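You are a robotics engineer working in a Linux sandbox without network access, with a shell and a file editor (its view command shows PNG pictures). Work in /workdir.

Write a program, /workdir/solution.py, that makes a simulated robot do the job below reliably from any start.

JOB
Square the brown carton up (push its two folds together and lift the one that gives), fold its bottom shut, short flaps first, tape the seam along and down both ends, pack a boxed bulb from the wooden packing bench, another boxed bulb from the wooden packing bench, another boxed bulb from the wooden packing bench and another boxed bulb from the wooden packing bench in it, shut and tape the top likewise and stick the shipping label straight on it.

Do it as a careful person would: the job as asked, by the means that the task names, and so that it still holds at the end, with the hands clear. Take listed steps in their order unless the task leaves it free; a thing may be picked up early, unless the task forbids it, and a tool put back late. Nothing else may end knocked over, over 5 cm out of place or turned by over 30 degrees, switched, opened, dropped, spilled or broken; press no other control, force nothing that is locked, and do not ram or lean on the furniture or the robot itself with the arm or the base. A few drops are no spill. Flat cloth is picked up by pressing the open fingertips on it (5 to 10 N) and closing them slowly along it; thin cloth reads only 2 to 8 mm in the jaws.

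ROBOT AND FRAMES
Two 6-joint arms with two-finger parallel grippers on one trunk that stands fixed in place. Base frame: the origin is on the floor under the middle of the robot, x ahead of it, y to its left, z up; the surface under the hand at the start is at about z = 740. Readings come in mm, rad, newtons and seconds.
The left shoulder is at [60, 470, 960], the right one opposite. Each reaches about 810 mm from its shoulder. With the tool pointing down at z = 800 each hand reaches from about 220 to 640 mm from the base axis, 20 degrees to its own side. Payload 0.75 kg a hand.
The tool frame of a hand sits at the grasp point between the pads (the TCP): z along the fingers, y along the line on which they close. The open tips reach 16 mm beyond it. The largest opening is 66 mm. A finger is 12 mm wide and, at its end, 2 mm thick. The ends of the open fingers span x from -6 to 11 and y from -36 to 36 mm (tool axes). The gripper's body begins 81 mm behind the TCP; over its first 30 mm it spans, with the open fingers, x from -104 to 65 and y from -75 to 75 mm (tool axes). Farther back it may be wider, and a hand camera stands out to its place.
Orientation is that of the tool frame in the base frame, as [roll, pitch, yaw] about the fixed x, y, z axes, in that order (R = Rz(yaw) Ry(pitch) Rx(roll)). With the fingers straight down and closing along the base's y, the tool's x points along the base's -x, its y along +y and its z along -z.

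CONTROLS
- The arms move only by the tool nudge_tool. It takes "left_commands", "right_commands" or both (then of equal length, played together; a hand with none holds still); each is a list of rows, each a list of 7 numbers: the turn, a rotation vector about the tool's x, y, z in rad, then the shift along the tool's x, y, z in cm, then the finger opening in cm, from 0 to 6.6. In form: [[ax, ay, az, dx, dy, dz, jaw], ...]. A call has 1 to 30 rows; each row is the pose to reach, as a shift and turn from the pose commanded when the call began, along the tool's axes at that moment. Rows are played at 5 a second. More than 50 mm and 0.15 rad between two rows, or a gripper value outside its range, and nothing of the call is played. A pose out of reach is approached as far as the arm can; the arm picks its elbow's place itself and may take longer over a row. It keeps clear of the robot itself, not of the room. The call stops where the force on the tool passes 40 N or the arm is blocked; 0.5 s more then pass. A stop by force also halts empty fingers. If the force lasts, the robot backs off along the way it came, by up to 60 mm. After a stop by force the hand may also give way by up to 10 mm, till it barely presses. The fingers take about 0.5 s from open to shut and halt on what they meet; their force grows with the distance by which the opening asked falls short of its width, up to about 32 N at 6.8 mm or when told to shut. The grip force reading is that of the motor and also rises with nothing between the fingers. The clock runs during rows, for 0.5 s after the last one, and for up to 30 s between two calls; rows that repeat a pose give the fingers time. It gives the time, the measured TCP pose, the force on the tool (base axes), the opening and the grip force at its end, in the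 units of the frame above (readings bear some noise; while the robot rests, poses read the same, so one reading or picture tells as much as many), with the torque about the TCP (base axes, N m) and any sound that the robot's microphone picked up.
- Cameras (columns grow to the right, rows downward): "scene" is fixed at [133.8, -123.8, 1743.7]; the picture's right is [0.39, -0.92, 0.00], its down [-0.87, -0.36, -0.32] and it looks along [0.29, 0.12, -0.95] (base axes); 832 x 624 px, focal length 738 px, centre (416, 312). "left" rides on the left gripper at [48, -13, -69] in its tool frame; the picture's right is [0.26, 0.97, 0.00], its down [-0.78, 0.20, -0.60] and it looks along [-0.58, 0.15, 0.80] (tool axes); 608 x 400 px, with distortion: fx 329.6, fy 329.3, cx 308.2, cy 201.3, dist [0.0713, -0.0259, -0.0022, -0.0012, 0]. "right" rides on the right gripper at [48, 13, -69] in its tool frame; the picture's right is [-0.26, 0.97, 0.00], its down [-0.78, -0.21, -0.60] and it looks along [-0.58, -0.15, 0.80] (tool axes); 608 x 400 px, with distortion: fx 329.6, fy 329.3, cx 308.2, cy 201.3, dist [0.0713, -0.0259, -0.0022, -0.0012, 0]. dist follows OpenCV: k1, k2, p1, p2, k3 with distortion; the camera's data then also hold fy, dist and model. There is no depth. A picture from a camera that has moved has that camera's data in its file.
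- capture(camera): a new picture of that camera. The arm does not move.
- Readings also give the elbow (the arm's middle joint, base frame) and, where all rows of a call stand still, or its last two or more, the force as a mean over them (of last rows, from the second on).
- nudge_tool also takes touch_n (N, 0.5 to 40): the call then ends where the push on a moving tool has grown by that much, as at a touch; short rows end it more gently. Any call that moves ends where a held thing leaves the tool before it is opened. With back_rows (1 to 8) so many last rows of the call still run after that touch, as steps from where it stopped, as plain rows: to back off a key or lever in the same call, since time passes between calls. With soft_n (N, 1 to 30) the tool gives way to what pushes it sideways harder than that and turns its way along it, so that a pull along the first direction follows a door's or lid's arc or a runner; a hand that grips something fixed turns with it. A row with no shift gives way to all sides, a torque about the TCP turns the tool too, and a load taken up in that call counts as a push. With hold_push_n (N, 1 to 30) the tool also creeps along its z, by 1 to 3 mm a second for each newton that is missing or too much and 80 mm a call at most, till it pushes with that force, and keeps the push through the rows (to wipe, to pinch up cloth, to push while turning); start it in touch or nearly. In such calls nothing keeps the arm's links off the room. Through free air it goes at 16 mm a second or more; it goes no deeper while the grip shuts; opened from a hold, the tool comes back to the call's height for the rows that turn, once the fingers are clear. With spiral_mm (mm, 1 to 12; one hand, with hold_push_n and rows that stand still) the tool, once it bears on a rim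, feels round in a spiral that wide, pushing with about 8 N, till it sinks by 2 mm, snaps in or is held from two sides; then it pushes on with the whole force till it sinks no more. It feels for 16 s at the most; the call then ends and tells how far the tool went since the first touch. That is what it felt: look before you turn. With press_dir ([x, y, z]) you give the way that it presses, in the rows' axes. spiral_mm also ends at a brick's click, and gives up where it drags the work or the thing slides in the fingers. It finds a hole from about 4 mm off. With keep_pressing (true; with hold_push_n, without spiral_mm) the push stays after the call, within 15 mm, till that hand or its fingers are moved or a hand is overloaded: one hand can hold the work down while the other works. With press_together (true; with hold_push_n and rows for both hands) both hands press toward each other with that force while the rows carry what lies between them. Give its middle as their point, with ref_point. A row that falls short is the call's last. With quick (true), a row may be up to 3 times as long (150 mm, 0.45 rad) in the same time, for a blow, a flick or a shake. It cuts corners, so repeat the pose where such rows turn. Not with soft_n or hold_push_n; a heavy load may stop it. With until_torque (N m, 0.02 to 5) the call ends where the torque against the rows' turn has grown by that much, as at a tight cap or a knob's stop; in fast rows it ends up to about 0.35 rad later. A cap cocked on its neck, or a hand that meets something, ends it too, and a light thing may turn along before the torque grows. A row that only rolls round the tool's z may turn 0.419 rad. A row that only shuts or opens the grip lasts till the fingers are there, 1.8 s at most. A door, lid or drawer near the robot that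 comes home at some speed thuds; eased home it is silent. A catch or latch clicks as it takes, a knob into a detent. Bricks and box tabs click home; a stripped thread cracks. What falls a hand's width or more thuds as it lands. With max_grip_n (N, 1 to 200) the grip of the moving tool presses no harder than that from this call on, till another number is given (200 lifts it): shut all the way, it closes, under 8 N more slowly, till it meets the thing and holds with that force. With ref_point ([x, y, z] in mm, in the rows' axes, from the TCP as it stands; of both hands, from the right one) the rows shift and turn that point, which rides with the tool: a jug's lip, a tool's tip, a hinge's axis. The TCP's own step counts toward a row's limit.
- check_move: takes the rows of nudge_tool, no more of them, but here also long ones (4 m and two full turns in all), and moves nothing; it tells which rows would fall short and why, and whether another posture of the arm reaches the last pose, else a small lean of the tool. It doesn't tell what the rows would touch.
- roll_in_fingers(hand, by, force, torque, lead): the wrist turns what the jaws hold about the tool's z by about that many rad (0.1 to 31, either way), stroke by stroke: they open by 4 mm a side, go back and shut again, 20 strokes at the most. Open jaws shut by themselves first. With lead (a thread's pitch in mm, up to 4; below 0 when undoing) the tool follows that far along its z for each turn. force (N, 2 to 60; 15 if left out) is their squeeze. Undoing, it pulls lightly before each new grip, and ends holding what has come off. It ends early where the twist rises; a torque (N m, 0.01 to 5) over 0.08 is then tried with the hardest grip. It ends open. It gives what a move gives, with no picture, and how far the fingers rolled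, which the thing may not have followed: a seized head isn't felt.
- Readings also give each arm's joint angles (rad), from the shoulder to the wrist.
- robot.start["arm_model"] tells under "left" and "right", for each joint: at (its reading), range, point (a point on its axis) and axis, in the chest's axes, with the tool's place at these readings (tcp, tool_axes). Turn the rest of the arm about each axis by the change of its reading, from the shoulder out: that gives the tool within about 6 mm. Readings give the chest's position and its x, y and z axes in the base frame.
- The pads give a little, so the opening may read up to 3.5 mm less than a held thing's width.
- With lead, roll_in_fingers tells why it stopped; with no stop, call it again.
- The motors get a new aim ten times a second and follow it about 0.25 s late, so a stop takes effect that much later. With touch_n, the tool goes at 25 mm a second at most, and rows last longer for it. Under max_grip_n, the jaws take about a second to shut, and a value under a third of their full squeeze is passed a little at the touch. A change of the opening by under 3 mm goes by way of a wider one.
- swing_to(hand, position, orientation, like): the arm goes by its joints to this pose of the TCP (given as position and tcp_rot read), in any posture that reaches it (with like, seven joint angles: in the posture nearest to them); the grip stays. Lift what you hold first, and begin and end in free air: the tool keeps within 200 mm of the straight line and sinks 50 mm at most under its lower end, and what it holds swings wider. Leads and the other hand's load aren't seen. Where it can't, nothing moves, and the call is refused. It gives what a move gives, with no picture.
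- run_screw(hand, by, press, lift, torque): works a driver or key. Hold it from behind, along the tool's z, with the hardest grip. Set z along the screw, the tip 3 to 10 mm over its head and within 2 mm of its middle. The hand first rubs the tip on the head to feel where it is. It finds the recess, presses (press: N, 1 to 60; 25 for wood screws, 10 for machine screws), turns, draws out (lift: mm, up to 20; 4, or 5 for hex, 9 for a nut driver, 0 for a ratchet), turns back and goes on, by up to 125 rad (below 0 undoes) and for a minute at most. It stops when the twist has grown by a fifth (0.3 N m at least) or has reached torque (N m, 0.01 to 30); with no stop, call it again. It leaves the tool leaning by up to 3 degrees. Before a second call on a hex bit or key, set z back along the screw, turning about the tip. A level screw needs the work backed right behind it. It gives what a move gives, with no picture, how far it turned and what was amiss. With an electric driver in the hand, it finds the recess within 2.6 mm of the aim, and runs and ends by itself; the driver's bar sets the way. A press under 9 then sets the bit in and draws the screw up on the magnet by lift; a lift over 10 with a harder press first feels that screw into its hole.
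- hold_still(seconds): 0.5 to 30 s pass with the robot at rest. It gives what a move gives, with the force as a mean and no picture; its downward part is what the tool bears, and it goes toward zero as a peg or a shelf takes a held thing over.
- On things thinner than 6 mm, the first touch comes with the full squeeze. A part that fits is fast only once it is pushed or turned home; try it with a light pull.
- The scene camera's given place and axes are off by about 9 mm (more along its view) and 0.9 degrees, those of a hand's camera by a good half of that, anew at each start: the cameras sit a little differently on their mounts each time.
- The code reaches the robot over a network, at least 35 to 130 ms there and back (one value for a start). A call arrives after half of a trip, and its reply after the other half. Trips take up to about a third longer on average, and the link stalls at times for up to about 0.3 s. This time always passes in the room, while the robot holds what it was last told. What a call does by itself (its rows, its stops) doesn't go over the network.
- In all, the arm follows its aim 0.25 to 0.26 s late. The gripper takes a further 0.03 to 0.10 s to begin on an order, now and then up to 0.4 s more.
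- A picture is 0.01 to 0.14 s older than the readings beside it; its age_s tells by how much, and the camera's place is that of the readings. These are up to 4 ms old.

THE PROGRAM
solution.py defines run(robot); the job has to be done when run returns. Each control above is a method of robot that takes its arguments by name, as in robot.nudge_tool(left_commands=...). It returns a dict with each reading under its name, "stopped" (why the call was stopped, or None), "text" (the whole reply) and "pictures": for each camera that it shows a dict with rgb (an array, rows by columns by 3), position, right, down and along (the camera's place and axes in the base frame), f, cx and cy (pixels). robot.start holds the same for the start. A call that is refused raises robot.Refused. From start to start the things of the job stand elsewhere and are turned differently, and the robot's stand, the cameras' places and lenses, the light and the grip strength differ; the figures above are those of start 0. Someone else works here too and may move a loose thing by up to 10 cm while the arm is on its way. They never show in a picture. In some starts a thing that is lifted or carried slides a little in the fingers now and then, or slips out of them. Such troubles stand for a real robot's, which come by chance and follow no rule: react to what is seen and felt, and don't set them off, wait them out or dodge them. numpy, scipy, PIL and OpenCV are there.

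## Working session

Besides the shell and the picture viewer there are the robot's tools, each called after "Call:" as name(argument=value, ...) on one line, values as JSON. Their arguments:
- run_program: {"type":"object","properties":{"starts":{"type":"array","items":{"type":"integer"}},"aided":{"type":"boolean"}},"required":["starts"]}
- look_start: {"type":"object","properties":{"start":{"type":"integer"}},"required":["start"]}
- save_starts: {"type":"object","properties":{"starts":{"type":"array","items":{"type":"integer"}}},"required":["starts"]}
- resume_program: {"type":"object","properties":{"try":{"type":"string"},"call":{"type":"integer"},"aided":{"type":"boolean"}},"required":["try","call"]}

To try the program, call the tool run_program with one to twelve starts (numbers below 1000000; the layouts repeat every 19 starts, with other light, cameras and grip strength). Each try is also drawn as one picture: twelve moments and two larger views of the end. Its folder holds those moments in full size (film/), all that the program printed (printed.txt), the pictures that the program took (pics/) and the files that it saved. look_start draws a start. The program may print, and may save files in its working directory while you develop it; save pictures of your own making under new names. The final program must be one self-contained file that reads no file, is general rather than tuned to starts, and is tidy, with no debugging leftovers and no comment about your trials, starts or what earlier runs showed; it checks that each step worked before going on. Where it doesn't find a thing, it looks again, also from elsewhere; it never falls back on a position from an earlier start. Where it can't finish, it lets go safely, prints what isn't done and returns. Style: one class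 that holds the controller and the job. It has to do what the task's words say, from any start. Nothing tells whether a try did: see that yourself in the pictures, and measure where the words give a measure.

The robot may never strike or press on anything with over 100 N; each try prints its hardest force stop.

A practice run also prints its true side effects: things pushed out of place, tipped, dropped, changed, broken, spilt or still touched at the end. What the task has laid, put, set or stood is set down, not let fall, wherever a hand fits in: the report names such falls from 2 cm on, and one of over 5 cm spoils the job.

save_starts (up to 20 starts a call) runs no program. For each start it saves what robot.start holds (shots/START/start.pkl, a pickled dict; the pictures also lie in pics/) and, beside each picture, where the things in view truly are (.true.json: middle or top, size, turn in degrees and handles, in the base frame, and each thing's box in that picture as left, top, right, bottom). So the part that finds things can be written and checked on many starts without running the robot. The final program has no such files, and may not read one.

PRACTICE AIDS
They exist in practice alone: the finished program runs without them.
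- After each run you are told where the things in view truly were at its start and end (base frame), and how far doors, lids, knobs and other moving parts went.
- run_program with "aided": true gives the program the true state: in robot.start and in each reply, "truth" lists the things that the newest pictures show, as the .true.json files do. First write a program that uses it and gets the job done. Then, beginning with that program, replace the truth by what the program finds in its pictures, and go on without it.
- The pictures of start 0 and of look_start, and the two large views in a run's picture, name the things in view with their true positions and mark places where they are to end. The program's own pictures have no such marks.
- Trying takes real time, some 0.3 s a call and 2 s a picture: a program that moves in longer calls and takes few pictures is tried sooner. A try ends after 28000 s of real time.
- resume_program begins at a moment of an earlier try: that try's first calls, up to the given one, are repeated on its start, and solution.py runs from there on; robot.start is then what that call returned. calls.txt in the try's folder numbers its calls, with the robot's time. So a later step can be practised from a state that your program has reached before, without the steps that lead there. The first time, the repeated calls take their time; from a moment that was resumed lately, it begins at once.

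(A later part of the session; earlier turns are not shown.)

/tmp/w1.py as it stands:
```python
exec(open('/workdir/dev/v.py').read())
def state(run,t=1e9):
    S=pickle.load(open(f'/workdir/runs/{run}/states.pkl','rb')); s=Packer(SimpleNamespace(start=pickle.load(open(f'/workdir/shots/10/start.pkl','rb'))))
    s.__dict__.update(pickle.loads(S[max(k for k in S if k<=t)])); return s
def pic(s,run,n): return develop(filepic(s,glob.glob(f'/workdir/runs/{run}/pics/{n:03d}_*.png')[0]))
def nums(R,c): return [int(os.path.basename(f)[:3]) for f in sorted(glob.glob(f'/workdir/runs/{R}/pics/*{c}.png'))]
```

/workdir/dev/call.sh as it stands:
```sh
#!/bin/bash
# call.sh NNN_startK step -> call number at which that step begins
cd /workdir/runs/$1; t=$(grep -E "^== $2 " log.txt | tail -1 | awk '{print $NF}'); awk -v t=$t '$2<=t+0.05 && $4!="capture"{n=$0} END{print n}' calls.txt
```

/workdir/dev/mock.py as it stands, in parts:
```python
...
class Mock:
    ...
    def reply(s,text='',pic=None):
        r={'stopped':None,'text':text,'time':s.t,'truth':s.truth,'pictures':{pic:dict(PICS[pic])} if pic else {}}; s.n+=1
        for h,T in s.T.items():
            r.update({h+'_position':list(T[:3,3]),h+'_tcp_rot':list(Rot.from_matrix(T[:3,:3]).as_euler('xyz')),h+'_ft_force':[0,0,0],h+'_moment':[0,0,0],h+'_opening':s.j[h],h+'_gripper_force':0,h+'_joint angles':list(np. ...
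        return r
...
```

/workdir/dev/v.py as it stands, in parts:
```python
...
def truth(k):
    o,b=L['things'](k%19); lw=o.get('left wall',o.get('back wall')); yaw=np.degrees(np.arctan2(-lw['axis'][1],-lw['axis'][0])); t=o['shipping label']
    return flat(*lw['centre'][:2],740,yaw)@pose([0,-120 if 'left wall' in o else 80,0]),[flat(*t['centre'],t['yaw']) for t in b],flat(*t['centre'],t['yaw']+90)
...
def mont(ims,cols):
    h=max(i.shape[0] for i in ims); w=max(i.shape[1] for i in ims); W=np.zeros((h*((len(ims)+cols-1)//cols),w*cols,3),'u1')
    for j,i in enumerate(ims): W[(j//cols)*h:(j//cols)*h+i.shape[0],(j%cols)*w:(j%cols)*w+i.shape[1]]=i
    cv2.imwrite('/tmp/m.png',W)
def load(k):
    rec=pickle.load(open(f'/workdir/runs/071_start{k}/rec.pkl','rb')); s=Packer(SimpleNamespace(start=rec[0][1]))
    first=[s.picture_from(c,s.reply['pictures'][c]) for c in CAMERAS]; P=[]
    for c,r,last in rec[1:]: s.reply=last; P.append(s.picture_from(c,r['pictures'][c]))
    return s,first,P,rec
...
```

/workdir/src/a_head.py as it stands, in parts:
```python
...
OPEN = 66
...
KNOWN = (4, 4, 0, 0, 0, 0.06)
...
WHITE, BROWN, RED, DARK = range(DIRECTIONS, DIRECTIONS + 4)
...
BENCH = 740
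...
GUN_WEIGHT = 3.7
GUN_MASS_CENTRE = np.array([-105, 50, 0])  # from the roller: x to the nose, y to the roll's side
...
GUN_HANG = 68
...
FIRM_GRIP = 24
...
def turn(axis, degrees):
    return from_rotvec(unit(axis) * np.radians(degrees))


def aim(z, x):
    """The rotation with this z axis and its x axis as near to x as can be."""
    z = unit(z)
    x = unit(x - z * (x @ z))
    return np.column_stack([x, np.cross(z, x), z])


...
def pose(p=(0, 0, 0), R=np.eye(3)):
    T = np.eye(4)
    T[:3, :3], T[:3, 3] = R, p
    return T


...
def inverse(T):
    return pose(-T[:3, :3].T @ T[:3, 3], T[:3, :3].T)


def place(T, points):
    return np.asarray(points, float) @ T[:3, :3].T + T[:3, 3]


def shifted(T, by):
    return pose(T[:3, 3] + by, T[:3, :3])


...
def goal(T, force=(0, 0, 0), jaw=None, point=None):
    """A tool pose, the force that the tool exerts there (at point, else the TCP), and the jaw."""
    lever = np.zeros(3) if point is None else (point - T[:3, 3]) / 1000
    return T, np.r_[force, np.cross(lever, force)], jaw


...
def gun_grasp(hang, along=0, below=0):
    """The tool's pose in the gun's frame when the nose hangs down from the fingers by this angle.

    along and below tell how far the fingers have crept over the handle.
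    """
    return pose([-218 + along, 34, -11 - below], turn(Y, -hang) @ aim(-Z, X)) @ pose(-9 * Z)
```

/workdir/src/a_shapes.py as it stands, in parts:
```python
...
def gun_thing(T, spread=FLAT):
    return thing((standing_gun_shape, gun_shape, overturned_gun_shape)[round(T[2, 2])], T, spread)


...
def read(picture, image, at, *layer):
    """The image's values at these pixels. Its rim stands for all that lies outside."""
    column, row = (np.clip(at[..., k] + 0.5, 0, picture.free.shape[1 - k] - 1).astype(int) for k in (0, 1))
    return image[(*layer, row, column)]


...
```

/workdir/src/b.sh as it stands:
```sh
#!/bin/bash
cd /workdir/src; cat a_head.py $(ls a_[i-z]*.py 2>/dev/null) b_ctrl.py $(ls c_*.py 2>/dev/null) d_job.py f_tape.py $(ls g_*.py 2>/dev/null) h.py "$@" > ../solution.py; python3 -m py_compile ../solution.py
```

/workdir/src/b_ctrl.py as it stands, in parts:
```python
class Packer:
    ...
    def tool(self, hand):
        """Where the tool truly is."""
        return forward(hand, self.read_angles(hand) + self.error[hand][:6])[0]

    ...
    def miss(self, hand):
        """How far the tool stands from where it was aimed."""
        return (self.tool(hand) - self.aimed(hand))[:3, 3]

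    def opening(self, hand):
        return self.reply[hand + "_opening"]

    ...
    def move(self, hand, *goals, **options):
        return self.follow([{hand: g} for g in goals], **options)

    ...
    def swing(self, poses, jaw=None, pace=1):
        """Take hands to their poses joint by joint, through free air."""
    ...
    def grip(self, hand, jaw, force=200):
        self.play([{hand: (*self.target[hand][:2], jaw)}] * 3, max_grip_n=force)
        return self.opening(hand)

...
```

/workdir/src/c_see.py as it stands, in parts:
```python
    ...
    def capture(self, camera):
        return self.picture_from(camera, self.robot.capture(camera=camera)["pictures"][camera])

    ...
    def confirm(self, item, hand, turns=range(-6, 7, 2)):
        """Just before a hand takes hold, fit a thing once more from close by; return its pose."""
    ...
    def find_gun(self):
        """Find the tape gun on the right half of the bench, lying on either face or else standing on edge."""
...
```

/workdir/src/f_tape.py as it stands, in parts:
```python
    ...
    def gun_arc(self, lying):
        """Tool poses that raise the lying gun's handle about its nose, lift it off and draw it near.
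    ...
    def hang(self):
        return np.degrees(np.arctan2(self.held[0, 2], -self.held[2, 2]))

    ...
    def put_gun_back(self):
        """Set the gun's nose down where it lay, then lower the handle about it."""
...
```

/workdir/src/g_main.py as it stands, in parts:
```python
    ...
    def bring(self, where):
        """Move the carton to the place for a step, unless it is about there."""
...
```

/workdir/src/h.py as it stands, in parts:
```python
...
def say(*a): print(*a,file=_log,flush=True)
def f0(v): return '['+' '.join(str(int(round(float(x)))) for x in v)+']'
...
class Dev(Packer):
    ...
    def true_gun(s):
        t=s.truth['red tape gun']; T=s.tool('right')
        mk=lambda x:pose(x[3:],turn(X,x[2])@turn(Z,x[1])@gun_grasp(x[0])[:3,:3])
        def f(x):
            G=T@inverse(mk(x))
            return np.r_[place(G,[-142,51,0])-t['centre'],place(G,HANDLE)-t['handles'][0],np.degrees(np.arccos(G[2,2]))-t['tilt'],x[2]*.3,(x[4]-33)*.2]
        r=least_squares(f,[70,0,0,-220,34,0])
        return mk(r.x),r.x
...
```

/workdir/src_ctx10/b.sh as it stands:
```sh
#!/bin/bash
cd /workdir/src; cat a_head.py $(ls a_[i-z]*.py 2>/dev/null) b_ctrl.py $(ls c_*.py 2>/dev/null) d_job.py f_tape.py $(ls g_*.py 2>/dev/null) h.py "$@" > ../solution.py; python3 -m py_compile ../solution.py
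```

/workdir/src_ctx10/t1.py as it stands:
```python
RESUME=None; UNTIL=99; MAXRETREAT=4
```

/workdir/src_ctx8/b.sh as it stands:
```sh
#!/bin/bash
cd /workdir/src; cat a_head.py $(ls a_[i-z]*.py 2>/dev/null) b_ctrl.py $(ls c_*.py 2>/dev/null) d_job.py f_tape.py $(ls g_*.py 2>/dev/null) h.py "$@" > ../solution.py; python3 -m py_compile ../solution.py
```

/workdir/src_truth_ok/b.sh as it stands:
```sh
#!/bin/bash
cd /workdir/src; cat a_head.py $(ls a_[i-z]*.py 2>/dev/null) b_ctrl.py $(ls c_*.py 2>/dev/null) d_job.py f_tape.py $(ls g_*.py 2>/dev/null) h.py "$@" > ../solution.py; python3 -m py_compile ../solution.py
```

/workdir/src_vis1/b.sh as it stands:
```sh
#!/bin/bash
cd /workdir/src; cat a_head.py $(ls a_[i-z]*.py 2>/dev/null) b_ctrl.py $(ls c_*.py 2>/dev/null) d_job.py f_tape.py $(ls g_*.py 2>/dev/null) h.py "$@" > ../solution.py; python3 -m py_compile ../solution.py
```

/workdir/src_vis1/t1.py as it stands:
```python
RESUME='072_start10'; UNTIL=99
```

```bash
cd /workdir; grep -h "handle gun\|^== 10\|^== 22" runs/088_start*/log.txt | awk '{printf "%s ", ($1=="==")?"|":$3}'; echo; for k in 0 2 4 7 8 9 11 13 15 25; do echo -n "$k: "; awk '/confirm gun/{f=1} /gun in hand/{if(f)printf "%s ",$7; f=0}' runs/088_start$k/log.txt; echo; done; ls runs/088_start11/pics/*.png | xargs -n1 basename | awk -F_ '$1>255 && $1<330' | tr '\n' ' '
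```

```text
| 0.95 0.92 0.72 | 0.34 0.9 0.73 | 0.48 0.4 0.92 0.84 0.95 0.48 0.4 | 0.85 0.64 | 0.84 0.71 | 0.75 0.55 0.77 0.86 0.88 0.87 | 0.97 0.77 0.77 | 0.87 0.92 | 0.99 0.96 0.87 0.94 0.94 0.61 | 0.93 0.67 | 0.88 0.63 | 0.87 0.73 | 0.91 0.96 0.9 0.92 0.96 | 0.88 0.6 | 0.91 0.71 0.85 0.72 | 0.9 0.73 | 0.89 0.9 0.89 0.74 
0: 56.1 70.8 58.6 72.1 
2: 57.4 66.3 70.8 
4: 71.1 79.0 
7: 53.0 68.0 52.2 51.3 48.8 
8: 84.9 69.3 81.4 
9: 73.8 73.6 72.5 
11: 74.2 54.4 55.8 55.8 74.9 
13: 72.3 72.3 
15: 71.7 57.7 53.5 53.2 53.6 
25: 55.2 54.9 54.2 56.7 57.3 70.0 
256_right.png 257_scene.png 260_right.png 263_right.png 273_left.png 275_right.png 276_left.png 281_scene.png 288_right.png 295_right.png 300_left.png 302_right.png 303_left.png 317_left.png 318_right.png 319_scene.png 322_right.png 325_right.png 
```

```bash
cd /workdir; ls runs/088_start11/pics/*left.png | xargs -n1 basename | awk -F_ '$1>325 && $1<350' | tr '\n' ' '; cat > /tmp/t9.py <<'E'
exec(open('/tmp/w1.py').read())
R='088_start11'; s=state(R)
L=[n for n in nums(R,'left') if n>325][0]; Rr=[n for n in nums(R,'right') if n>L][0]
ims=[]
for n in (275,288,Rr):
    p=pic(s,R,n); ims.append(p.rgb[...,::-1]); 
for n in (273,L):
    ims.append(pic(s,R,n).rgb[...,::-1])
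p=pic(s,R,288); q=pic(s,R,275)
ims.append(np.dstack([p.layers[RED]>0,q.layers[RED]>0,0*p.free]).astype('u1')*255)
mont(ims,3)
E
python3 /tmp/t9.py
```

```text
335_left.png 338_left.png 345_left.png 348_left.png 
```

View /tmp/m.png

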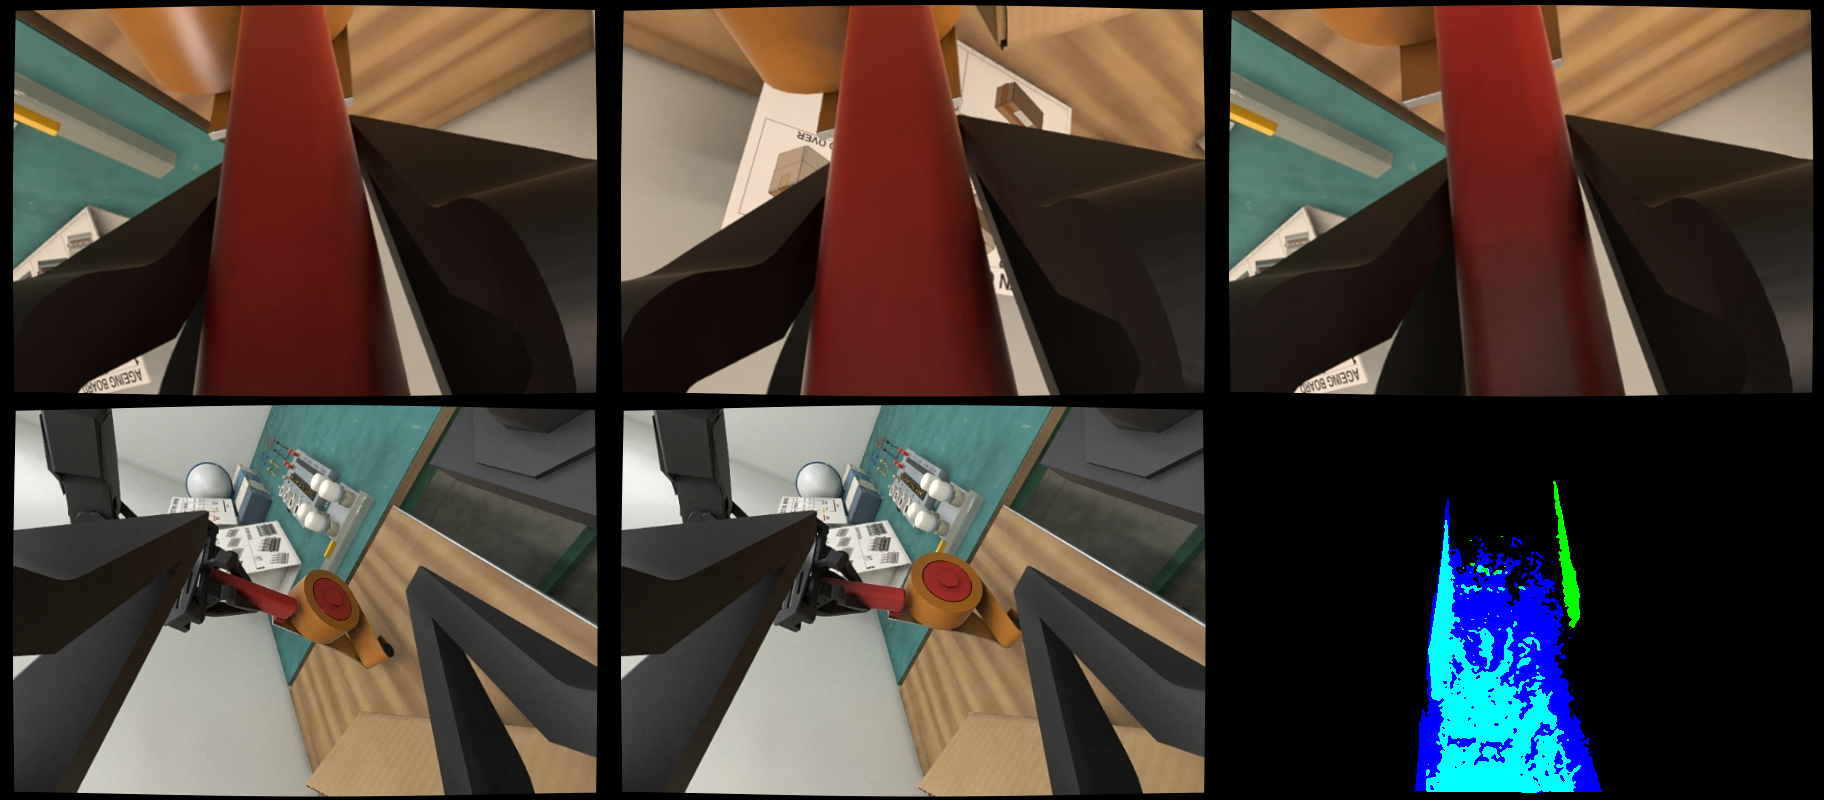

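```bash
cd /workdir/src; ../dev/call.sh 088_start7 10; cat > t3.py <<'E'
RESUME='088_start7'; UNTIL=10; MAXRETREAT=5
def tg(s,tag):
    s.capture('scene'); s.capture('right'); H,x=s.true_gun(); t=s.truth['red tape gun']
    say('   ',tag,'hang,pry,roll',x[:3].round(1),place(H,9*Z).round(1),'tilt',t['tilt'],'nose z',round((s.tool('right')@inverse(H))[2,3]-BENCH),'miss',f0(s.miss('right')),'j',s.opening('right'),s.reply['right_gripper_force'])
def go(s):
    s.bring(s.station)
    for loose in (14,9,6):
        say('LOOSE',loose)
        gun=s.find_gun(); s.held=gun_grasp(GUN_HANG)
        s.swing({"right": shifted(s.gun_arc(gun)[0] @ pose(R=turn(Y, 25)), 130 * Z)}, OPEN)
        gun = s.confirm(gun_thing(gun, np.divide(KNOWN, 3)), "right", [0]); arc = s.gun_arc(gun)
        s.move("right", goal(shifted(arc[0], 90 * Z), jaw=50), arc[0], speed=80); s.grip("right", 0, loose)
        s.gun_home=gun; s.load['right']=GUN_WEIGHT/2,np.zeros(3)
        for k in (3,5,6,7):
            s.move('right',*arc[{3:1,5:4,6:6,7:7}[k]:k+1],speed=80); tg(s,f'arc{k}')
        s.grip('right',0,FIRM_GRIP); s.load["right"] = GUN_WEIGHT, place(inverse(s.held), GUN_MASS_CENTRE); tg(s,'firm')
        s.move('right',arc[-2],speed=100); tg(s,'lift'); s.move('right',arc[-1],speed=100); tg(s,'near')
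        shown = pose([s.near_edge + 190, -520, BENCH + 50], aim(turn(Z, -25) @ -X, -Z))
        s.swing({"right": shown @ gun_grasp(GUN_HANG)}, pace=0.7); tg(s,'shown')
        s.gun_has_slid=lambda:False; s.held=s.true_gun()[0]; s.held=gun_grasp(s.hang()); s.put_gun_back()
E
./b.sh t3.py
```

```text
241 520.1 s hold_still
```

Call:
resume_program(try="088_start7", call=241, aided=true)

```text
start 7: the program ran to its end; ended at 754 s after 141 calls; force stops 1, the hardest at 40 N; side effects: none; picture: runs/089_start7/film.png
truly, at the start (base frame, mm): brown carton middle [390.0, -126.0, 742.0], turned -103.0 degrees; boxed bulb middle [315.0, 192.0, 764.0], turned -4.0 degrees; brown carton inside top [342.0, -116.0, 823.0], turned -103.0 degrees; boxed bulb middle [428.0, 75.0, 764.0], turned -78.0 degrees; boxed bulb middle [317.0, 74.0, 764.0], turned -12.0 degrees; boxed bulb middle [434.0, 202.0, 764.0], turned 3.0 degrees; shipping label middle [562.0, 112.0, 815.0], turned -93.0 degrees; brown carton left bottom flap middle [309.0, -67.0, 748.0], turned to 0.0 degrees (shut 90.0, open 0.0); brown carton left wall middle [399.0, -87.0, 748.0], turned to 2.0 degrees (shut 90.0, open 0.0); brown carton front bottom flap middle [296.0, -105.0, 742.0], turned to 0.0 degrees (shut 90.0, open 0.0); brown carton left top flap middle [489.0, -108.0, 748.0], turned to 0.0 degrees (shut 90.0, open 0.0); brown carton front top flap middle [484.0, -148.0, 742.0], turned to 0.0 degrees (shut 90.0, open 0.0); brown carton back bottom flap middle [261.0, -261.0, 751.0], turned to 0.0 degrees (shut 90.0, open 0.0); brown carton back wall middle [355.0, -282.0, 751.0], turned to 178.0 degrees (shut 90.0, open 0.0); brown carton back top flap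 middle [449.0, -304.0, 751.0], turned to 0.0 degrees (shut 90.0, open 0.0); carton leaflet middle [647.0, -188.0, 873.0], turned -90.0 degrees
truly, at the end (base frame, mm): brown carton middle [311.0, -273.0, 876.0], turned -44.0 degrees; boxed bulb middle [273.0, 341.0, 764.0], turned 91.0 degrees; brown carton inside top [367.0, -213.0, 926.0], turned -44.0 degrees; boxed bulb middle [345.0, 344.0, 764.0], turned 91.0 degrees; boxed bulb middle [418.0, 344.0, 764.0], turned 91.0 degrees; boxed bulb middle [495.0, 343.0, 764.0], turned -90.0 degrees; shipping label middle [562.0, 112.0, 815.0], turned -93.0 degrees; red tape gun middle [505.0, -528.0, 769.0], turned 0.0 degrees; brown carton right wall middle [456.0, -297.0, 876.0], turned to 89.9 degrees (shut 90.0, open 0.0); brown carton right top flap middle [455.0, -297.0, 784.0], turned to 0.1 degrees (shut 90.0, open 0.0); brown carton left bottom flap middle [308.0, -157.0, 930.0], turned to 87.1 degrees (shut 90.0, open 0.0); brown carton right bottom flap middle [426.0, -269.0, 930.0], turned to 87.1 degrees (shut 90.0, open 0.0); brown carton left wall middle [279.0, -129.0, 876.0], turned to 89.9 degrees (shut 90.0, open 0.0); brown carton back bottom flap middle [402.0, -177.0, 958.0], turned to 50.2 degrees (shut 90.0, open 0.0); brown carton front bottom flap middle [332.0, -250.0, 958.0], turned to 50.3 degrees (shut 90.0, open 0.0); brown carton front top flap middle [311.0, -272.0, 780.0], turned to 1.1 degrees (shut 90.0, open 0.0)
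truly, parts that move: brown carton left bottom flap turns from 90 (shut) to 0 (open) degrees: 0 at the start, 0 to 95.9 on the way, 87.1 at the end; brown carton left wall turns from 90 (shut) to 0 (open) degrees: 2 at the start, 2 to 133.4 on the way, 89.9 at the end; brown carton front bottom flap turns from 90 (shut) to 0 (open) degrees: 0 at the start, 0 to 90.3 on the way, 50.3 at the end; brown carton left top flap turns from 90 (shut) to 0 (open) degrees: 0 at the start, 0 to 0.2 on the way, 0.2 at the end; brown carton front top flap turns from 90 (shut) to 0 (open) degrees: 0 at the start, -1.5 to 7.2 on the way, 1.1 at the end; brown carton back bottom flap turns from 90 (shut) to 0 (open) degrees: 0 at the start, 0 to 90.3 on the way, 50.2 at the end; brown carton back wall turns from 90 (shut) to 0 (open) degrees: 178 at the start, 46.6 to 178 on the way, 90.1 at the end; brown carton back top flap turns from 90 (shut) to 0 (open) degrees: 0 at the start, -2.5 to 3.5 on the way, -0.4 at the end
```

```bash
cd /workdir; grep -v "T:\|locate" runs/089*/log.txt | cut -c1-170 | head -70
```

```text
resume 520.1 520.1
   hover likeliest:1816 84 [0 0] far 84 [0 0]
LOOSE 14
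   gun (630 -591 -3) (638 -588 -2)
   confirm gun_s (630 -591 -3) d [ 0.3 -0. ] -0.0 fit 0.83 84 tint 1.0 [83 83 83]
   grip right 22.2 12.5
    arc3 hang,pry,roll [29.3 -0.6  0.1] [-226.5   32.5  -18.5] tilt 30 nose z 26 miss [-2 -2 -4] j 22.1 12.1
    arc5 hang,pry,roll [51.6 -0.6 -0.1] [-223.9   32.7  -22.4] tilt 52 nose z 20 miss [0 -1 -1] j 21.9 13.6
    arc6 hang,pry,roll [54.5 -0.7  0.4] [-223.5   32.8  -23.1] tilt 55 nose z 30 miss [-3 -3 -4] j 21.9 13.7
    arc7 hang,pry,roll [54.4 -0.6 -0.1] [-223.8   32.6  -23.1] tilt 55 nose z 49 miss [-2 -4 -1] j 21.9 12.8
   grip right 21.8 19.5
    firm hang,pry,roll [54.2 -0.1 -0.3] [-223.8   32.   -22.7] tilt 55 nose z 49 miss [-1 -3 -1] j 21.8 19.5
    lift hang,pry,roll [54.  -0.6  0.5] [-223.7   32.7  -22.9] tilt 54 nose z 75 miss [-1 -2 -5] j 21.8 19.8
    near hang,pry,roll [54.  -0.7 -0.3] [-223.3   33.4  -21.7] tilt 54 nose z 79 miss [-1 0 -2] j 21.8 19.3
    shown hang,pry,roll [54.3 -0.   0.3] [-218.6   37.3  -11.8] tilt 76 nose z 59 miss [1 -2 0] j 21.8 19.8
   grip right 21.9 13.2
LOOSE 9
   gun (633 -585 -1) (640 -583 -1)
   confirm gun_s (633 -585 -1) d [-0.1 -0.2] -0.1 fit 0.8 84 tint 1.0 [80 76 77]
   grip right 22.6 6.7
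    arc3 hang,pry,roll [31.4 -0.6  0.3] [-226.3   31.7  -17.4] tilt 32 nose z 20 miss [-2 -1 -2] j 23.0 8.4
    arc5 hang,pry,roll [52.2 -0.3  1.1] [-224.4   32.2  -20.5] tilt 52 nose z 18 miss [-1 0 -1] j 22.7 7.2
    arc6 hang,pry,roll [62.   0.2  0.5] [-223.6   32.6  -20.8] tilt 62 nose z 17 miss [-1 -2 0] j 22.4 6.3
    arc7 hang,pry,roll [71.6  0.   0.6] [-222.4   32.1  -21.9] tilt 72 nose z 14 miss [-1 -2 0] j 22.6 6.3
   grip right 22.1 21.9
    firm hang,pry,roll [72.   0.1  0.7] [-222.4   31.8  -21.7] tilt 72 nose z 14 miss [0 -3 0] j 22.1 21.9
    lift hang,pry,roll [71.6 -0.   0.9] [-223.    32.1  -21.5] tilt 71 nose z 45 miss [1 -2 1] j 22.1 21.9
    near hang,pry,roll [72.2 -0.1 -0.1] [-222.1   32.5  -21.8] tilt 72 nose z 42 miss [1 -2 -3] j 22.1 21.9
    shown hang,pry,roll [71.4  0.2  0.9] [-220.8   36.5   -9.9] tilt 93 nose z 47 miss [0 -2 -1] j 22.1 21.7
   grip right 22.1 14.4
LOOSE 6
   gun (637 -578 1) (644 -576 1)
   confirm gun_s (637 -578 1) d [-0.  -0.2] -0.1 fit 0.74 85 tint 1.0 [74 74 74]
   grip right 22.2 5.2
    arc3 hang,pry,roll [31.7 -0.7  0.4] [-229.    32.1  -17.3] tilt 32 nose z 19 miss [1 1 -2] j 23.0 7.2
    arc5 hang,pry,roll [51.3 -0.2  1. ] [-228.    32.2  -19.3] tilt 51 nose z 19 miss [-2 0 1] j 22.9 6.9
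    arc6 hang,pry,roll [61.  -0.5  0.5] [-226.3   32.3  -21.3] tilt 61 nose z 16 miss [-1 -1 0] j 22.6 6.8
    arc7 hang,pry,roll [70.8  1.6  0.3] [-226.1   31.3  -21.3] tilt 71 nose z 14 miss [1 -1 0] j 22.9 6.4
   grip right 22.4 21.5
    firm hang,pry,roll [71.   1.4  0.8] [-226.1   31.5  -21.5] tilt 71 nose z 14 miss [1 -1 1] j 22.4 21.5
    lift hang,pry,roll [79.6 -0.7  0.8] [-224.9   33.2  -22.1] tilt 79 nose z 32 miss [2 -1 2] j 21.8 20.0
    near hang,pry,roll [80.1 -0.6 -0.2] [-224.8   32.9  -21.2] tilt 80 nose z 30 miss [3 -1 -2] j 21.8 20.1
    shown hang,pry,roll [79.4 -0.4  0.1] [-225.2   37.1  -10.2] tilt 101 nose z 44 miss [1 -2 -1] j 21.8 19.8
   grip right 21.9 13.4
```

```bash
cd /workdir/src; wc -l *.py; cat b.sh; cat t1.py; cat t3.py; ls /workdir/runs | tail -5
```

```text
   251 a_head.py
   236 a_shapes.py
   154 b_ctrl.py
   316 c_see.py
   328 d_job.py
   197 f_tape.py
    55 g_label.py
   135 g_main.py
   202 h.py
     1 t1.py
    19 t2.py
    20 t3.py
    18 t4.py
     4 z_run.py
  1936 total
#!/bin/bash
cd /workdir/src; cat a_head.py $(ls a_[i-z]*.py 2>/dev/null) b_ctrl.py $(ls c_*.py 2>/dev/null) d_job.py f_tape.py $(ls g_*.py 2>/dev/null) h.py "$@" > ../solution.py; python3 -m py_compile ../solution.py
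RESUME=None; UNTIL=99; MAXRETREAT=7
RESUME='088_start7'; UNTIL=10; MAXRETREAT=5
def tg(s,tag):
    s.capture('scene'); s.capture('right'); H,x=s.true_gun(); t=s.truth['red tape gun']
    say('   ',tag,'hang,pry,roll',x[:3].round(1),place(H,9*Z).round(1),'tilt',t['tilt'],'nose z',round((s.tool('right')@inverse(H))[2,3]-BENCH),'miss',f0(s.miss('right')),'j',s.opening('right'),s.reply['right_gripper_force'])
def go(s):
    s.bring(s.station)
    for loose in (14,9,6):
        say('LOOSE',loose)
        gun=s.find_gun(); s.held=gun_grasp(GUN_HANG)
        s.swing({"right": shifted(s.gun_arc(gun)[0] @ pose(R=turn(Y, 25)), 130 * Z)}, OPEN)
        gun = s.confirm(gun_thing(gun, np.divide(KNOWN, 3)), "right", [0]); arc = s.gun_arc(gun)
        s.move("right", goal(shifted(arc[0], 90 * Z), jaw=50), arc[0], speed=80); s.grip("right", 0, loose)
        s.gun_home=gun; s.load['right']=GUN_WEIGHT/2,np.zeros(3)
        for k in (3,5,6,7):
            s.move('right',*arc[{3:1,5:4,6:6,7:7}[k]:k+1],speed=80); tg(s,f'arc{k}')
        s.grip('right',0,FIRM_GRIP); s.load["right"] = GUN_WEIGHT, place(inverse(s.held), GUN_MASS_CENTRE); tg(s,'firm')
        s.move('right',arc[-2],speed=100); tg(s,'lift'); s.move('right',arc[-1],speed=100); tg(s,'near')
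        shown = pose([s.near_edge + 190, -520, BENCH + 50], aim(turn(Z, -25) @ -X, -Z))
        s.swing({"right": shown @ gun_grasp(GUN_HANG)}, pace=0.7); tg(s,'shown')
        s.gun_has_slid=lambda:False; s.held=s.true_gun()[0]; s.held=gun_grasp(s.hang()); s.put_gun_back()
088_start4
088_start7
088_start8
088_start9
089_start7
```

```bash
cd /workdir/src; cat a_head.py; cat b_ctrl.py
```

```text
"""Set up a folding carton with two arms, pack four boxed bulbs, tape it and label it.

Lengths are in mm, forces in N. Poses are 4 x 4 matrices in the base frame. Joint angles are
in rad, other angles in degrees.
"""
from functools import partial
from itertools import product
from types import SimpleNamespace

import cv2
import numpy as np
from scipy.spatial.transform import Rotation

X, Y, Z = np.eye(3)
HANDS = ("left", "right")
CAMERAS = (*HANDS, "scene")
SIDE = {"left": 1, "right": -1}

# The arms: links, joint ranges, and how the soft joints give way.
LINKS = np.array([[0, 0, 0], [59.55, 0, 300], [0, 0, 200], [0, 0, 100], [0, 0, 104.7], [0, 0, 95]])
JOINT_LOW = np.array([-3.054, -1.815, 0.035, -3.054, -1.832, -3.054])
JOINT_HIGH = np.array([3.054, 1.221, 3.106, 3.054, 2.199, 3.054])
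STIFFNESS = np.array([68, 265, 200, 36, 65, 12.0])  # N m / rad
FRICTION = np.array([3, 11, 7.5, 4, 4, 3]) / 1000  # rad by which a joint trails its aim
SAG = np.array([0, 15, 12, 80, 25, 0]) / 1000  # rad for each m of gravity's lever
FINGERTIP = 16
OPEN = 66

# Where the hand cameras sit on the tools; the pictures' data give the same.
CAMERA_AT = np.array([48, -13, -69])
CAMERA_AXES = np.array([[0.26, 0.97, 0], [-0.78, 0.2, -0.6], [-0.58, 0.15, 0.8]])

# Joint angles from which each hand's camera surveys the bench.
SURVEY = np.array([[0.65, 0.04, 1.67, -0.03, 1.64, -0.39], [0.56, -0.39, 2.42, 0.28, 0.53, -1.62],
                   [1.2, 0.39, 1.55, -0.88, 1.05, -1.8], [1.0, 0.78, 0.78, 0.0, 1.55, -0.59],
                   [1.07, 0.65, 0.73, 0.08, 1.92, 0.25], [0.67, 0.07, 2.22, 1.67, 0.94, -0.08],
                   [-0.14, 0.39, 1.84, 0.82, 1.88, -0.92], [-0.2, -0.06, 2.27, 1.49, 1.03, 2.05]])

# How far off things may be (mm and rad): six joints and a mount, one picture, a thing on the bench.
ERROR_SPREAD = {hand: np.array([0.018, 0.005, 0.006, 0.05, 0.02, 0.035, 3, 3, 7, 0.007, 0.007, 0.007]) for hand in HANDS}
ERROR_SPREAD["scene"] = np.array([0, 0, 0, 0, 0, 0, 6, 6, 14, 0.012, 0.012, 0.012])
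POSE_SLACK = np.array([1, 1, 1, 0.0035, 0.0035, 0.0035])
FLAT = (40, 40, 0, 0, 0, 0.3)
KNOWN = (4, 4, 0, 0, 0, 0.06)
EDGE_NOISE = 2.5  # pixels
CLEAR_EDGE = 0.04  # change of brightness for each pixel
DIRECTIONS = 12
WHITE, BROWN, RED, DARK = range(DIRECTIONS, DIRECTIONS + 4)

# The things. A carton's frame lies in the middle of its walls: y along the seam, z up.
BENCH = 740
HALF = np.array([80, 120, 56])
FLAP = 80
CARD = 3.5
BULB = np.array([44, 24, 24])
GUN_WEIGHT = 3.7
GUN_MASS_CENTRE = np.array([-105, 50, 0])  # from the roller: x to the nose, y to the roll's side
GUN_PLATE = [(x, y, -32) for x, y in ((-184, 16), (-49, 2), (-5, -10), (1, 1), (-82, 71), (-185, 70), (-184, 16))]
GUN_ON_EDGE = (158, 150), (231, 11.5), (7, 11.5)  # the ways in which it can stand: its turn, the roller's height
ROLLER_RADIUS = 11.5
GUN_HANG = 68
HANDLE_PLAY = 6.3  # how far a push on the roller turns the handle in the fingers
TOP = 58  # the shut flaps' outer face
GIVE = 1.5  # how far they sink under the roller
FLOOR = -50  # the inner face of the shut bottom
TAPE_LEG = 55
FEEDER = 75
LABEL = np.array([57, 38])
LABEL_ACROSS = 35
LABEL_PINCH = 12
LABEL_PITCH = 28

TRIES = 5

# Forces.
SQUEEZE = 8
WALL_PRESS = 6
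TOP_PRESS = 8
HOLD_PRESS = 14
LOOSE_GRIP = 14  # lets the gun's handle swivel between the pads
FIRM_GRIP = 24


class Mishap(Exception):
    """A step did not go as it should."""


def unit(v):
    return np.asarray(v, float) / np.linalg.norm(v)


def sin(degrees):
    return np.sin(np.radians(degrees))


def cos(degrees):
    return np.cos(np.radians(degrees))


def from_rotvec(v):
    return cv2.Rodrigues(np.asarray(v, float))[0]


def to_rotvec(R):
    return Rotation.from_matrix(R).as_rotvec()


def turn(axis, degrees):
    return from_rotvec(unit(axis) * np.radians(degrees))


def aim(z, x):
    """The rotation with this z axis and its x axis as near to x as can be."""
    z = unit(z)
    x = unit(x - z * (x @ z))
    return np.column_stack([x, np.cross(z, x), z])


DOWN = aim(-Z, -X)


def pose(p=(0, 0, 0), R=np.eye(3)):
    T = np.eye(4)
    T[:3, :3], T[:3, 3] = R, p
    return T


def flat(x, y, z, yaw):
    return pose([x, y, z], turn(Z, yaw))


def yaw_of(T):
    return np.degrees(np.arctan2(-T[0, 1], T[1, 1]))


def wrap(angle, period=360):
    return (angle + period / 2) % period - period / 2


def inverse(T):
    return pose(-T[:3, :3].T @ T[:3, 3], T[:3, :3].T)


def place(T, points):
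    return np.asarray(points, float) @ T[:3, :3].T + T[:3, 3]


def shifted(T, by):
    return pose(T[:3, 3] + by, T[:3, :3])


def apart(A, B):
    """Distance and angle (rad) between two poses."""
    return np.linalg.norm(A[:3, 3] - B[:3, 3]), np.linalg.norm(to_rotvec(A[:3, :3].T @ B[:3, :3]))


def gap_between(A, B):
    """The shift and turn, in A's axes, that take A to B."""
    D = inverse(A) @ B
    return np.r_[D[:3, 3], to_rotvec(D[:3, :3])]


def blend(A, B, t):
    R = A[:3, :3] @ from_rotvec(to_rotvec(A[:3, :3].T @ B[:3, :3]) * t)
    return pose(A[:3, 3] + (B[:3, 3] - A[:3, 3]) * t, R)


def tips_at(point, R):
    """The tool pose that has the middle of the fingertips at this point."""
    return pose(np.asarray(point, float) - FINGERTIP * R[:, 2], R)


def goal(T, force=(0, 0, 0), jaw=None, point=None):
    """A tool pose, the force that the tool exerts there (at point, else the TCP), and the jaw."""
    lever = np.zeros(3) if point is None else (point - T[:3, 3]) / 1000
    return T, np.r_[force, np.cross(lever, force)], jaw


def forward(hand, q):
    """The tool pose at these joint angles, and each joint's place and axis."""
    roll = -SIDE[hand] * Z
    T = pose([60, 470 * SIDE[hand], 960])
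    points, axes = [], []
    for angle, axis, link in zip(q, (roll, Y, Y, roll, Y, roll), LINKS):
        points.append(T[:3, 3])
        axes.append(T[:3, :3] @ axis)
        R = from_rotvec(axis * angle)
        T = T @ pose(R @ link, R)
    return T, np.array(points), np.array(axes)


def solve(hand, T, margin=0.0):
    """The joint angles for a tool pose, with the wrist bent forward; None if out of reach."""
    side = SIDE[hand]
    wrist = T[:3, 3] - LINKS[4:, 2].sum() * T[:3, 2] - [60, 470 * side, 960]
    upper, fore, crank = np.linalg.norm(LINKS[1]), 300, np.arctan2(LINKS[1, 0], LINKS[1, 2])
    bend = (wrist @ wrist - upper ** 2 - fore ** 2) / (2 * upper * fore)
    if abs(bend) > 1:
        return None
    bend, heading = np.arccos(bend), np.arctan2(wrist[1], wrist[0])
    lift = np.arctan2(np.hypot(*wrist[:2]), wrist[2]) - crank
    lift -= np.arctan2(fore * np.sin(bend), upper + fore * np.cos(bend))
    M = (from_rotvec(Z * heading) @ from_rotvec(Y * (lift + bend + crank))).T @ T[:3, :3]
    q = np.array([-side * heading, lift, bend + crank, -side * np.arctan2(M[1, 2], M[0, 2]),
                  np.arccos(np.clip(M[2, 2], -1, 1)), -side * np.arctan2(M[2, 1], -M[2, 0])])
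    fits = (q > JOINT_LOW + margin).all() and (q < JOINT_HIGH - margin).all()
    return q if fits and bend > 2 * margin and q[4] > margin else None


def camera_on(hand):
    """The pose of a hand's camera in its tool frame."""
    mirror = np.array([1, SIDE[hand], 1])
    return pose(CAMERA_AT * mirror, aim(CAMERA_AXES[2] * mirror, CAMERA_AXES[0] * mirror * SIDE[hand]))


def viewpoint(hand, eye, target):
    """A tool pose in reach that puts the camera at eye, looking at target, as level as can be."""
    level = aim(target - eye, np.cross(Z, target - eye))
    for roll in sorted(range(-180, 180, 15), key=abs):
        T = pose(eye, level @ turn(Z, roll)) @ inverse(camera_on(hand))
        if solve(hand, T, 0.1) is not None:
            return T
    raise Mishap("a viewpoint is out of reach")


def hand_outline(jaw):
    """Points on the fingers, the rail, the mount and the camera of a hand, in its tool frame."""
    fingers = [[x, side * (jaw / 2 + 2 + min(0.42 * back, 25)), FINGERTIP - back]
               for back in range(0, 97, 12) for side in (1, -1) for x in (-6, min(6 + 0.34 * back, 30))]
    rail = product((-35, 35), range(-75, 76, 30), (-81, -105))
    return np.array([*fingers, *rail, *product((-104, -70, 65), (-28, 28), (-95, -135)), [65, 0, -69]])


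def clearance(points, boxes):
    """How far these points stay from boxes, each a pose and its half size."""
    gaps = np.vstack([np.abs(place(inverse(T), points)) - half for T, half in boxes])
    return (np.linalg.norm(np.maximum(gaps, 0), axis=1) + np.minimum(gaps.max(1), 0)).min()


def bulb_grasp(lean, back):
    """The tool's pose in a bulb's frame: leaning along the bulb, and back from its middle that way."""
    return pose([-back, 0, BULB[2] - 7], aim(X * sin(lean) - Z * cos(lean), X))


def gun_grasp(hang, along=0, below=0):
    """The tool's pose in the gun's frame when the nose hangs down from the fingers by this angle.

    along and below tell how far the fingers have crept over the handle.
    """
    return pose([-218 + along, 34, -11 - below], turn(Y, -hang) @ aim(-Z, X)) @ pose(-9 * Z)


class Packer:
    """The controller of both arms and the job."""

    def __init__(self, robot):
        self.robot = robot
        self.reply = robot.start
        self.error = {c: np.zeros(12) for c in CAMERAS}  # true minus read: six joints, then the mount
        self.on_tool = {}  # where the readings put each hand's camera
        self.fingers = {}  # the pixels that a hand's open fingers cover
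        self.slack = {h: np.zeros(6) for h in HANDS}  # the side from which friction holds each joint
        self.load = {h: None for h in HANDS}  # weight and centre of what a hand carries
        self.jaw = {h: OPEN for h in HANDS}
        self.sent, self.target, self.angles = {}, {}, {}
        self.heard = []
        self.again = False  # whether the step in hand has gone wrong before
        self.folds = None  # the carton's shear and flaps; None while it is a flat blank
        self.doubts = []  # the states that the carton may still be in, if it was not seen since
        self.taken_from = None  # where the left hand took the bulb that it holds
        self.gun_home = None
        self.handle_seen = None  # the pixels that the held gun's handle covers in the right camera
        self.has_label = False
        self.label_twist = 0  # of the hand against the label, where the arm would not reach otherwise
        for camera in HANDS:
            self.on_tool[camera] = inverse(self.read_pose(camera)) @ given_pose(robot.start["pictures"][camera])

    # ------------------------------------------------------------------ the arms

    def read_pose(self, hand):
        R = Rotation.from_euler("xyz", self.reply[hand + "_tcp_rot"]).as_matrix()
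        return pose(self.reply[hand + "_position"], R)

    def read_angles(self, hand):
        q = solve(hand, self.read_pose(hand))
        return np.delete(self.reply[hand + "_joint angles"], 2) if q is None else q

    def tool(self, hand):
        """Where the tool truly is."""
        return forward(hand, self.read_angles(hand) + self.error[hand][:6])[0]

    def aimed(self, hand):
        return self.target[hand][0]

    def miss(self, hand):
        """How far the tool stands from where it was aimed."""
        return (self.tool(hand) - self.aimed(hand))[:3, 3]

    def opening(self, hand):
        return self.reply[hand + "_opening"]

    def synchronise(self, hand):
        """Command the pose in which the arm stands, so that the commanded pose is known again."""
        q = self.read_angles(hand) + self.error[hand][:6]
        self.angles[hand], self.slack[hand] = q, np.zeros(6)
        self.target[hand] = goal(forward(hand, q)[0])
        self.sent[hand] = T = self.command(hand, q, np.zeros(6))
        self.reply = self.robot.swing_to(
            hand=hand, position=T[:3, 3].tolist(), like=list(self.reply[hand + "_joint angles"]),
            orientation=Rotation.from_matrix(T[:3, :3]).as_euler("xyz").tolist())

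    def command(self, hand, q, wrench):
        """The pose to command so that the soft joints come to q and the tool exerts the wrench."""
        T, points, axes = forward(hand, q)
        if self.load[hand] is not None:
            weight, centre = self.load[hand]
            wrench = wrench + goal(T, weight * Z, point=place(T, centre))[1]
        torque = np.cross(axes, T[:3, 3] - points) @ wrench[:3] / 1000 + axes @ wrench[3:]
        lever = np.zeros(6)
        for mass, joints in ((points[2], 2), (points[4], 4), (place(T, -100 * Z), 6)):
            lever[:joints] += (np.cross(mass - points, -Z) * axes).sum(1)[:joints] / 1000
        self.slack[hand] = np.clip(self.slack[hand] + (q - self.angles[hand]) / 0.004, -1, 1)
        self.angles[hand] = q
        lead = torque / STIFFNESS + FRICTION * self.slack[hand] - SAG * lever
        return forward(hand, q - self.error[hand][:6] + lead)[0]

    def play(self, steps, **options):
        """Play steps, each a goal for every moving hand, five a second."""
        hands = list(steps[0])
        angles = [{h: solve(h, step[h][0]) for h in hands} for step in steps]
        if any(q is None for step in angles for q in step.values()):
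            raise Mishap("a pose is out of reach")
        rows, last = [], self.sent
        for step, q in zip(steps, angles):
            poses = {h: self.command(h, q[h], step[h][1]) for h in hands}
            self.target.update(step)
            self.jaw.update({h: step[h][2] for h in hands if step[h][2] is not None})
            count = int(max(max(np.divide(apart(last[h], poses[h]), (48, 0.145))) for h in hands)) + 1
            rows += [{h: (blend(last[h], poses[h], (k + 1) / count), self.jaw[h]) for h in hands}
                     for k in range(count)]
            last = poses
        for first in range(0, len(rows), 30):
            if not self.send(rows[first:first + 30], options):
                for hand in hands:
                    self.synchronise(hand)
                raise Mishap("the arm was stopped")

    def send(self, rows, options):
        commands = {}
        for hand in rows[0]:
            steps = [(inverse(self.sent[hand]) @ row[hand][0], row[hand][1]) for row in rows]
            commands[hand + "_commands"] = [
                np.r_[to_rotvec(D[:3, :3]), D[:3, 3] / 10, jaw / 10].tolist() for D, jaw in steps]
            self.sent[hand] = rows[-1][hand][0]
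        self.reply = self.robot.nudge_tool(**commands, **options)
        self.heard += [line for line in self.reply["text"].splitlines() if "heard: " in line]
        return not self.reply["stopped"] and "hand out of reach" not in self.reply["text"]

    def follow(self, waypoints, speed=170, spin=0.55, **options):
        """Go in straight lines through waypoints, each a pose or goal for every moving hand."""
        steps, last = [], self.target
        for waypoint in waypoints:
            goals = {h: g if isinstance(g, tuple) else goal(g) for h, g in waypoint.items()}
            seconds = max(max(*np.divide(apart(last[h][0], g[0]), (speed, spin)),
                              np.linalg.norm(g[1][:3] - last[h][1][:3]) / 15) for h, g in goals.items())
            count = max(1, int(np.ceil(seconds * 5)))
            steps += [{h: (blend(last[h][0], T, t), last[h][1] + (wrench - last[h][1]) * t, jaw)
                       for h, (T, wrench, jaw) in goals.items()} for t in np.arange(1, count + 1) / count]
            last = goals
        return self.play(steps, **options)

    def move(self, hand, *goals, **options):
        return self.follow([{hand: g} for g in goals], **options)

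    def together(self, *makers, **options):
        """Move both hands; each maker gives the next goal of a hand."""
        return self.follow([{h: make(h) for h in HANDS} for make in makers], **options)

    def swing(self, poses, jaw=None, pace=1):
        """Take hands to their poses joint by joint, through free air."""
        ends = {h: solve(h, T) for h, T in poses.items()}
        if any(q is None for q in ends.values()):
            raise Mishap("a pose is out of reach")
        count = max(2, int(max(np.abs(q - self.angles[h]).max() for h, q in ends.items()) / 0.15))
        return self.follow([{h: goal(forward(h, self.angles[h] + (q - self.angles[h]) * t)[0], jaw=jaw)
                             for h, q in ends.items()} for t in np.arange(1, count + 1) / count],
                           speed=230 * pace, spin=0.7 * pace)

    def press_down(self, hand, on_surface, force):
        """Press on a level surface. The arm's push falls short by as much as the hand sinks, so follow it."""
        up = 0
        self.move(hand, on_surface(0, 0), speed=45)
        for attempt in range(3):
            self.move(hand, on_surface(up, force), speed=30)
            if self.miss(hand)[2] > -1:
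                return
            up += self.miss(hand)[2]

    def grip(self, hand, jaw, force=200):
        self.play([{hand: (*self.target[hand][:2], jaw)}] * 3, max_grip_n=force)
        return self.opening(hand)

    def wait(self, seconds):
        self.reply = self.robot.hold_still(seconds=seconds)
```

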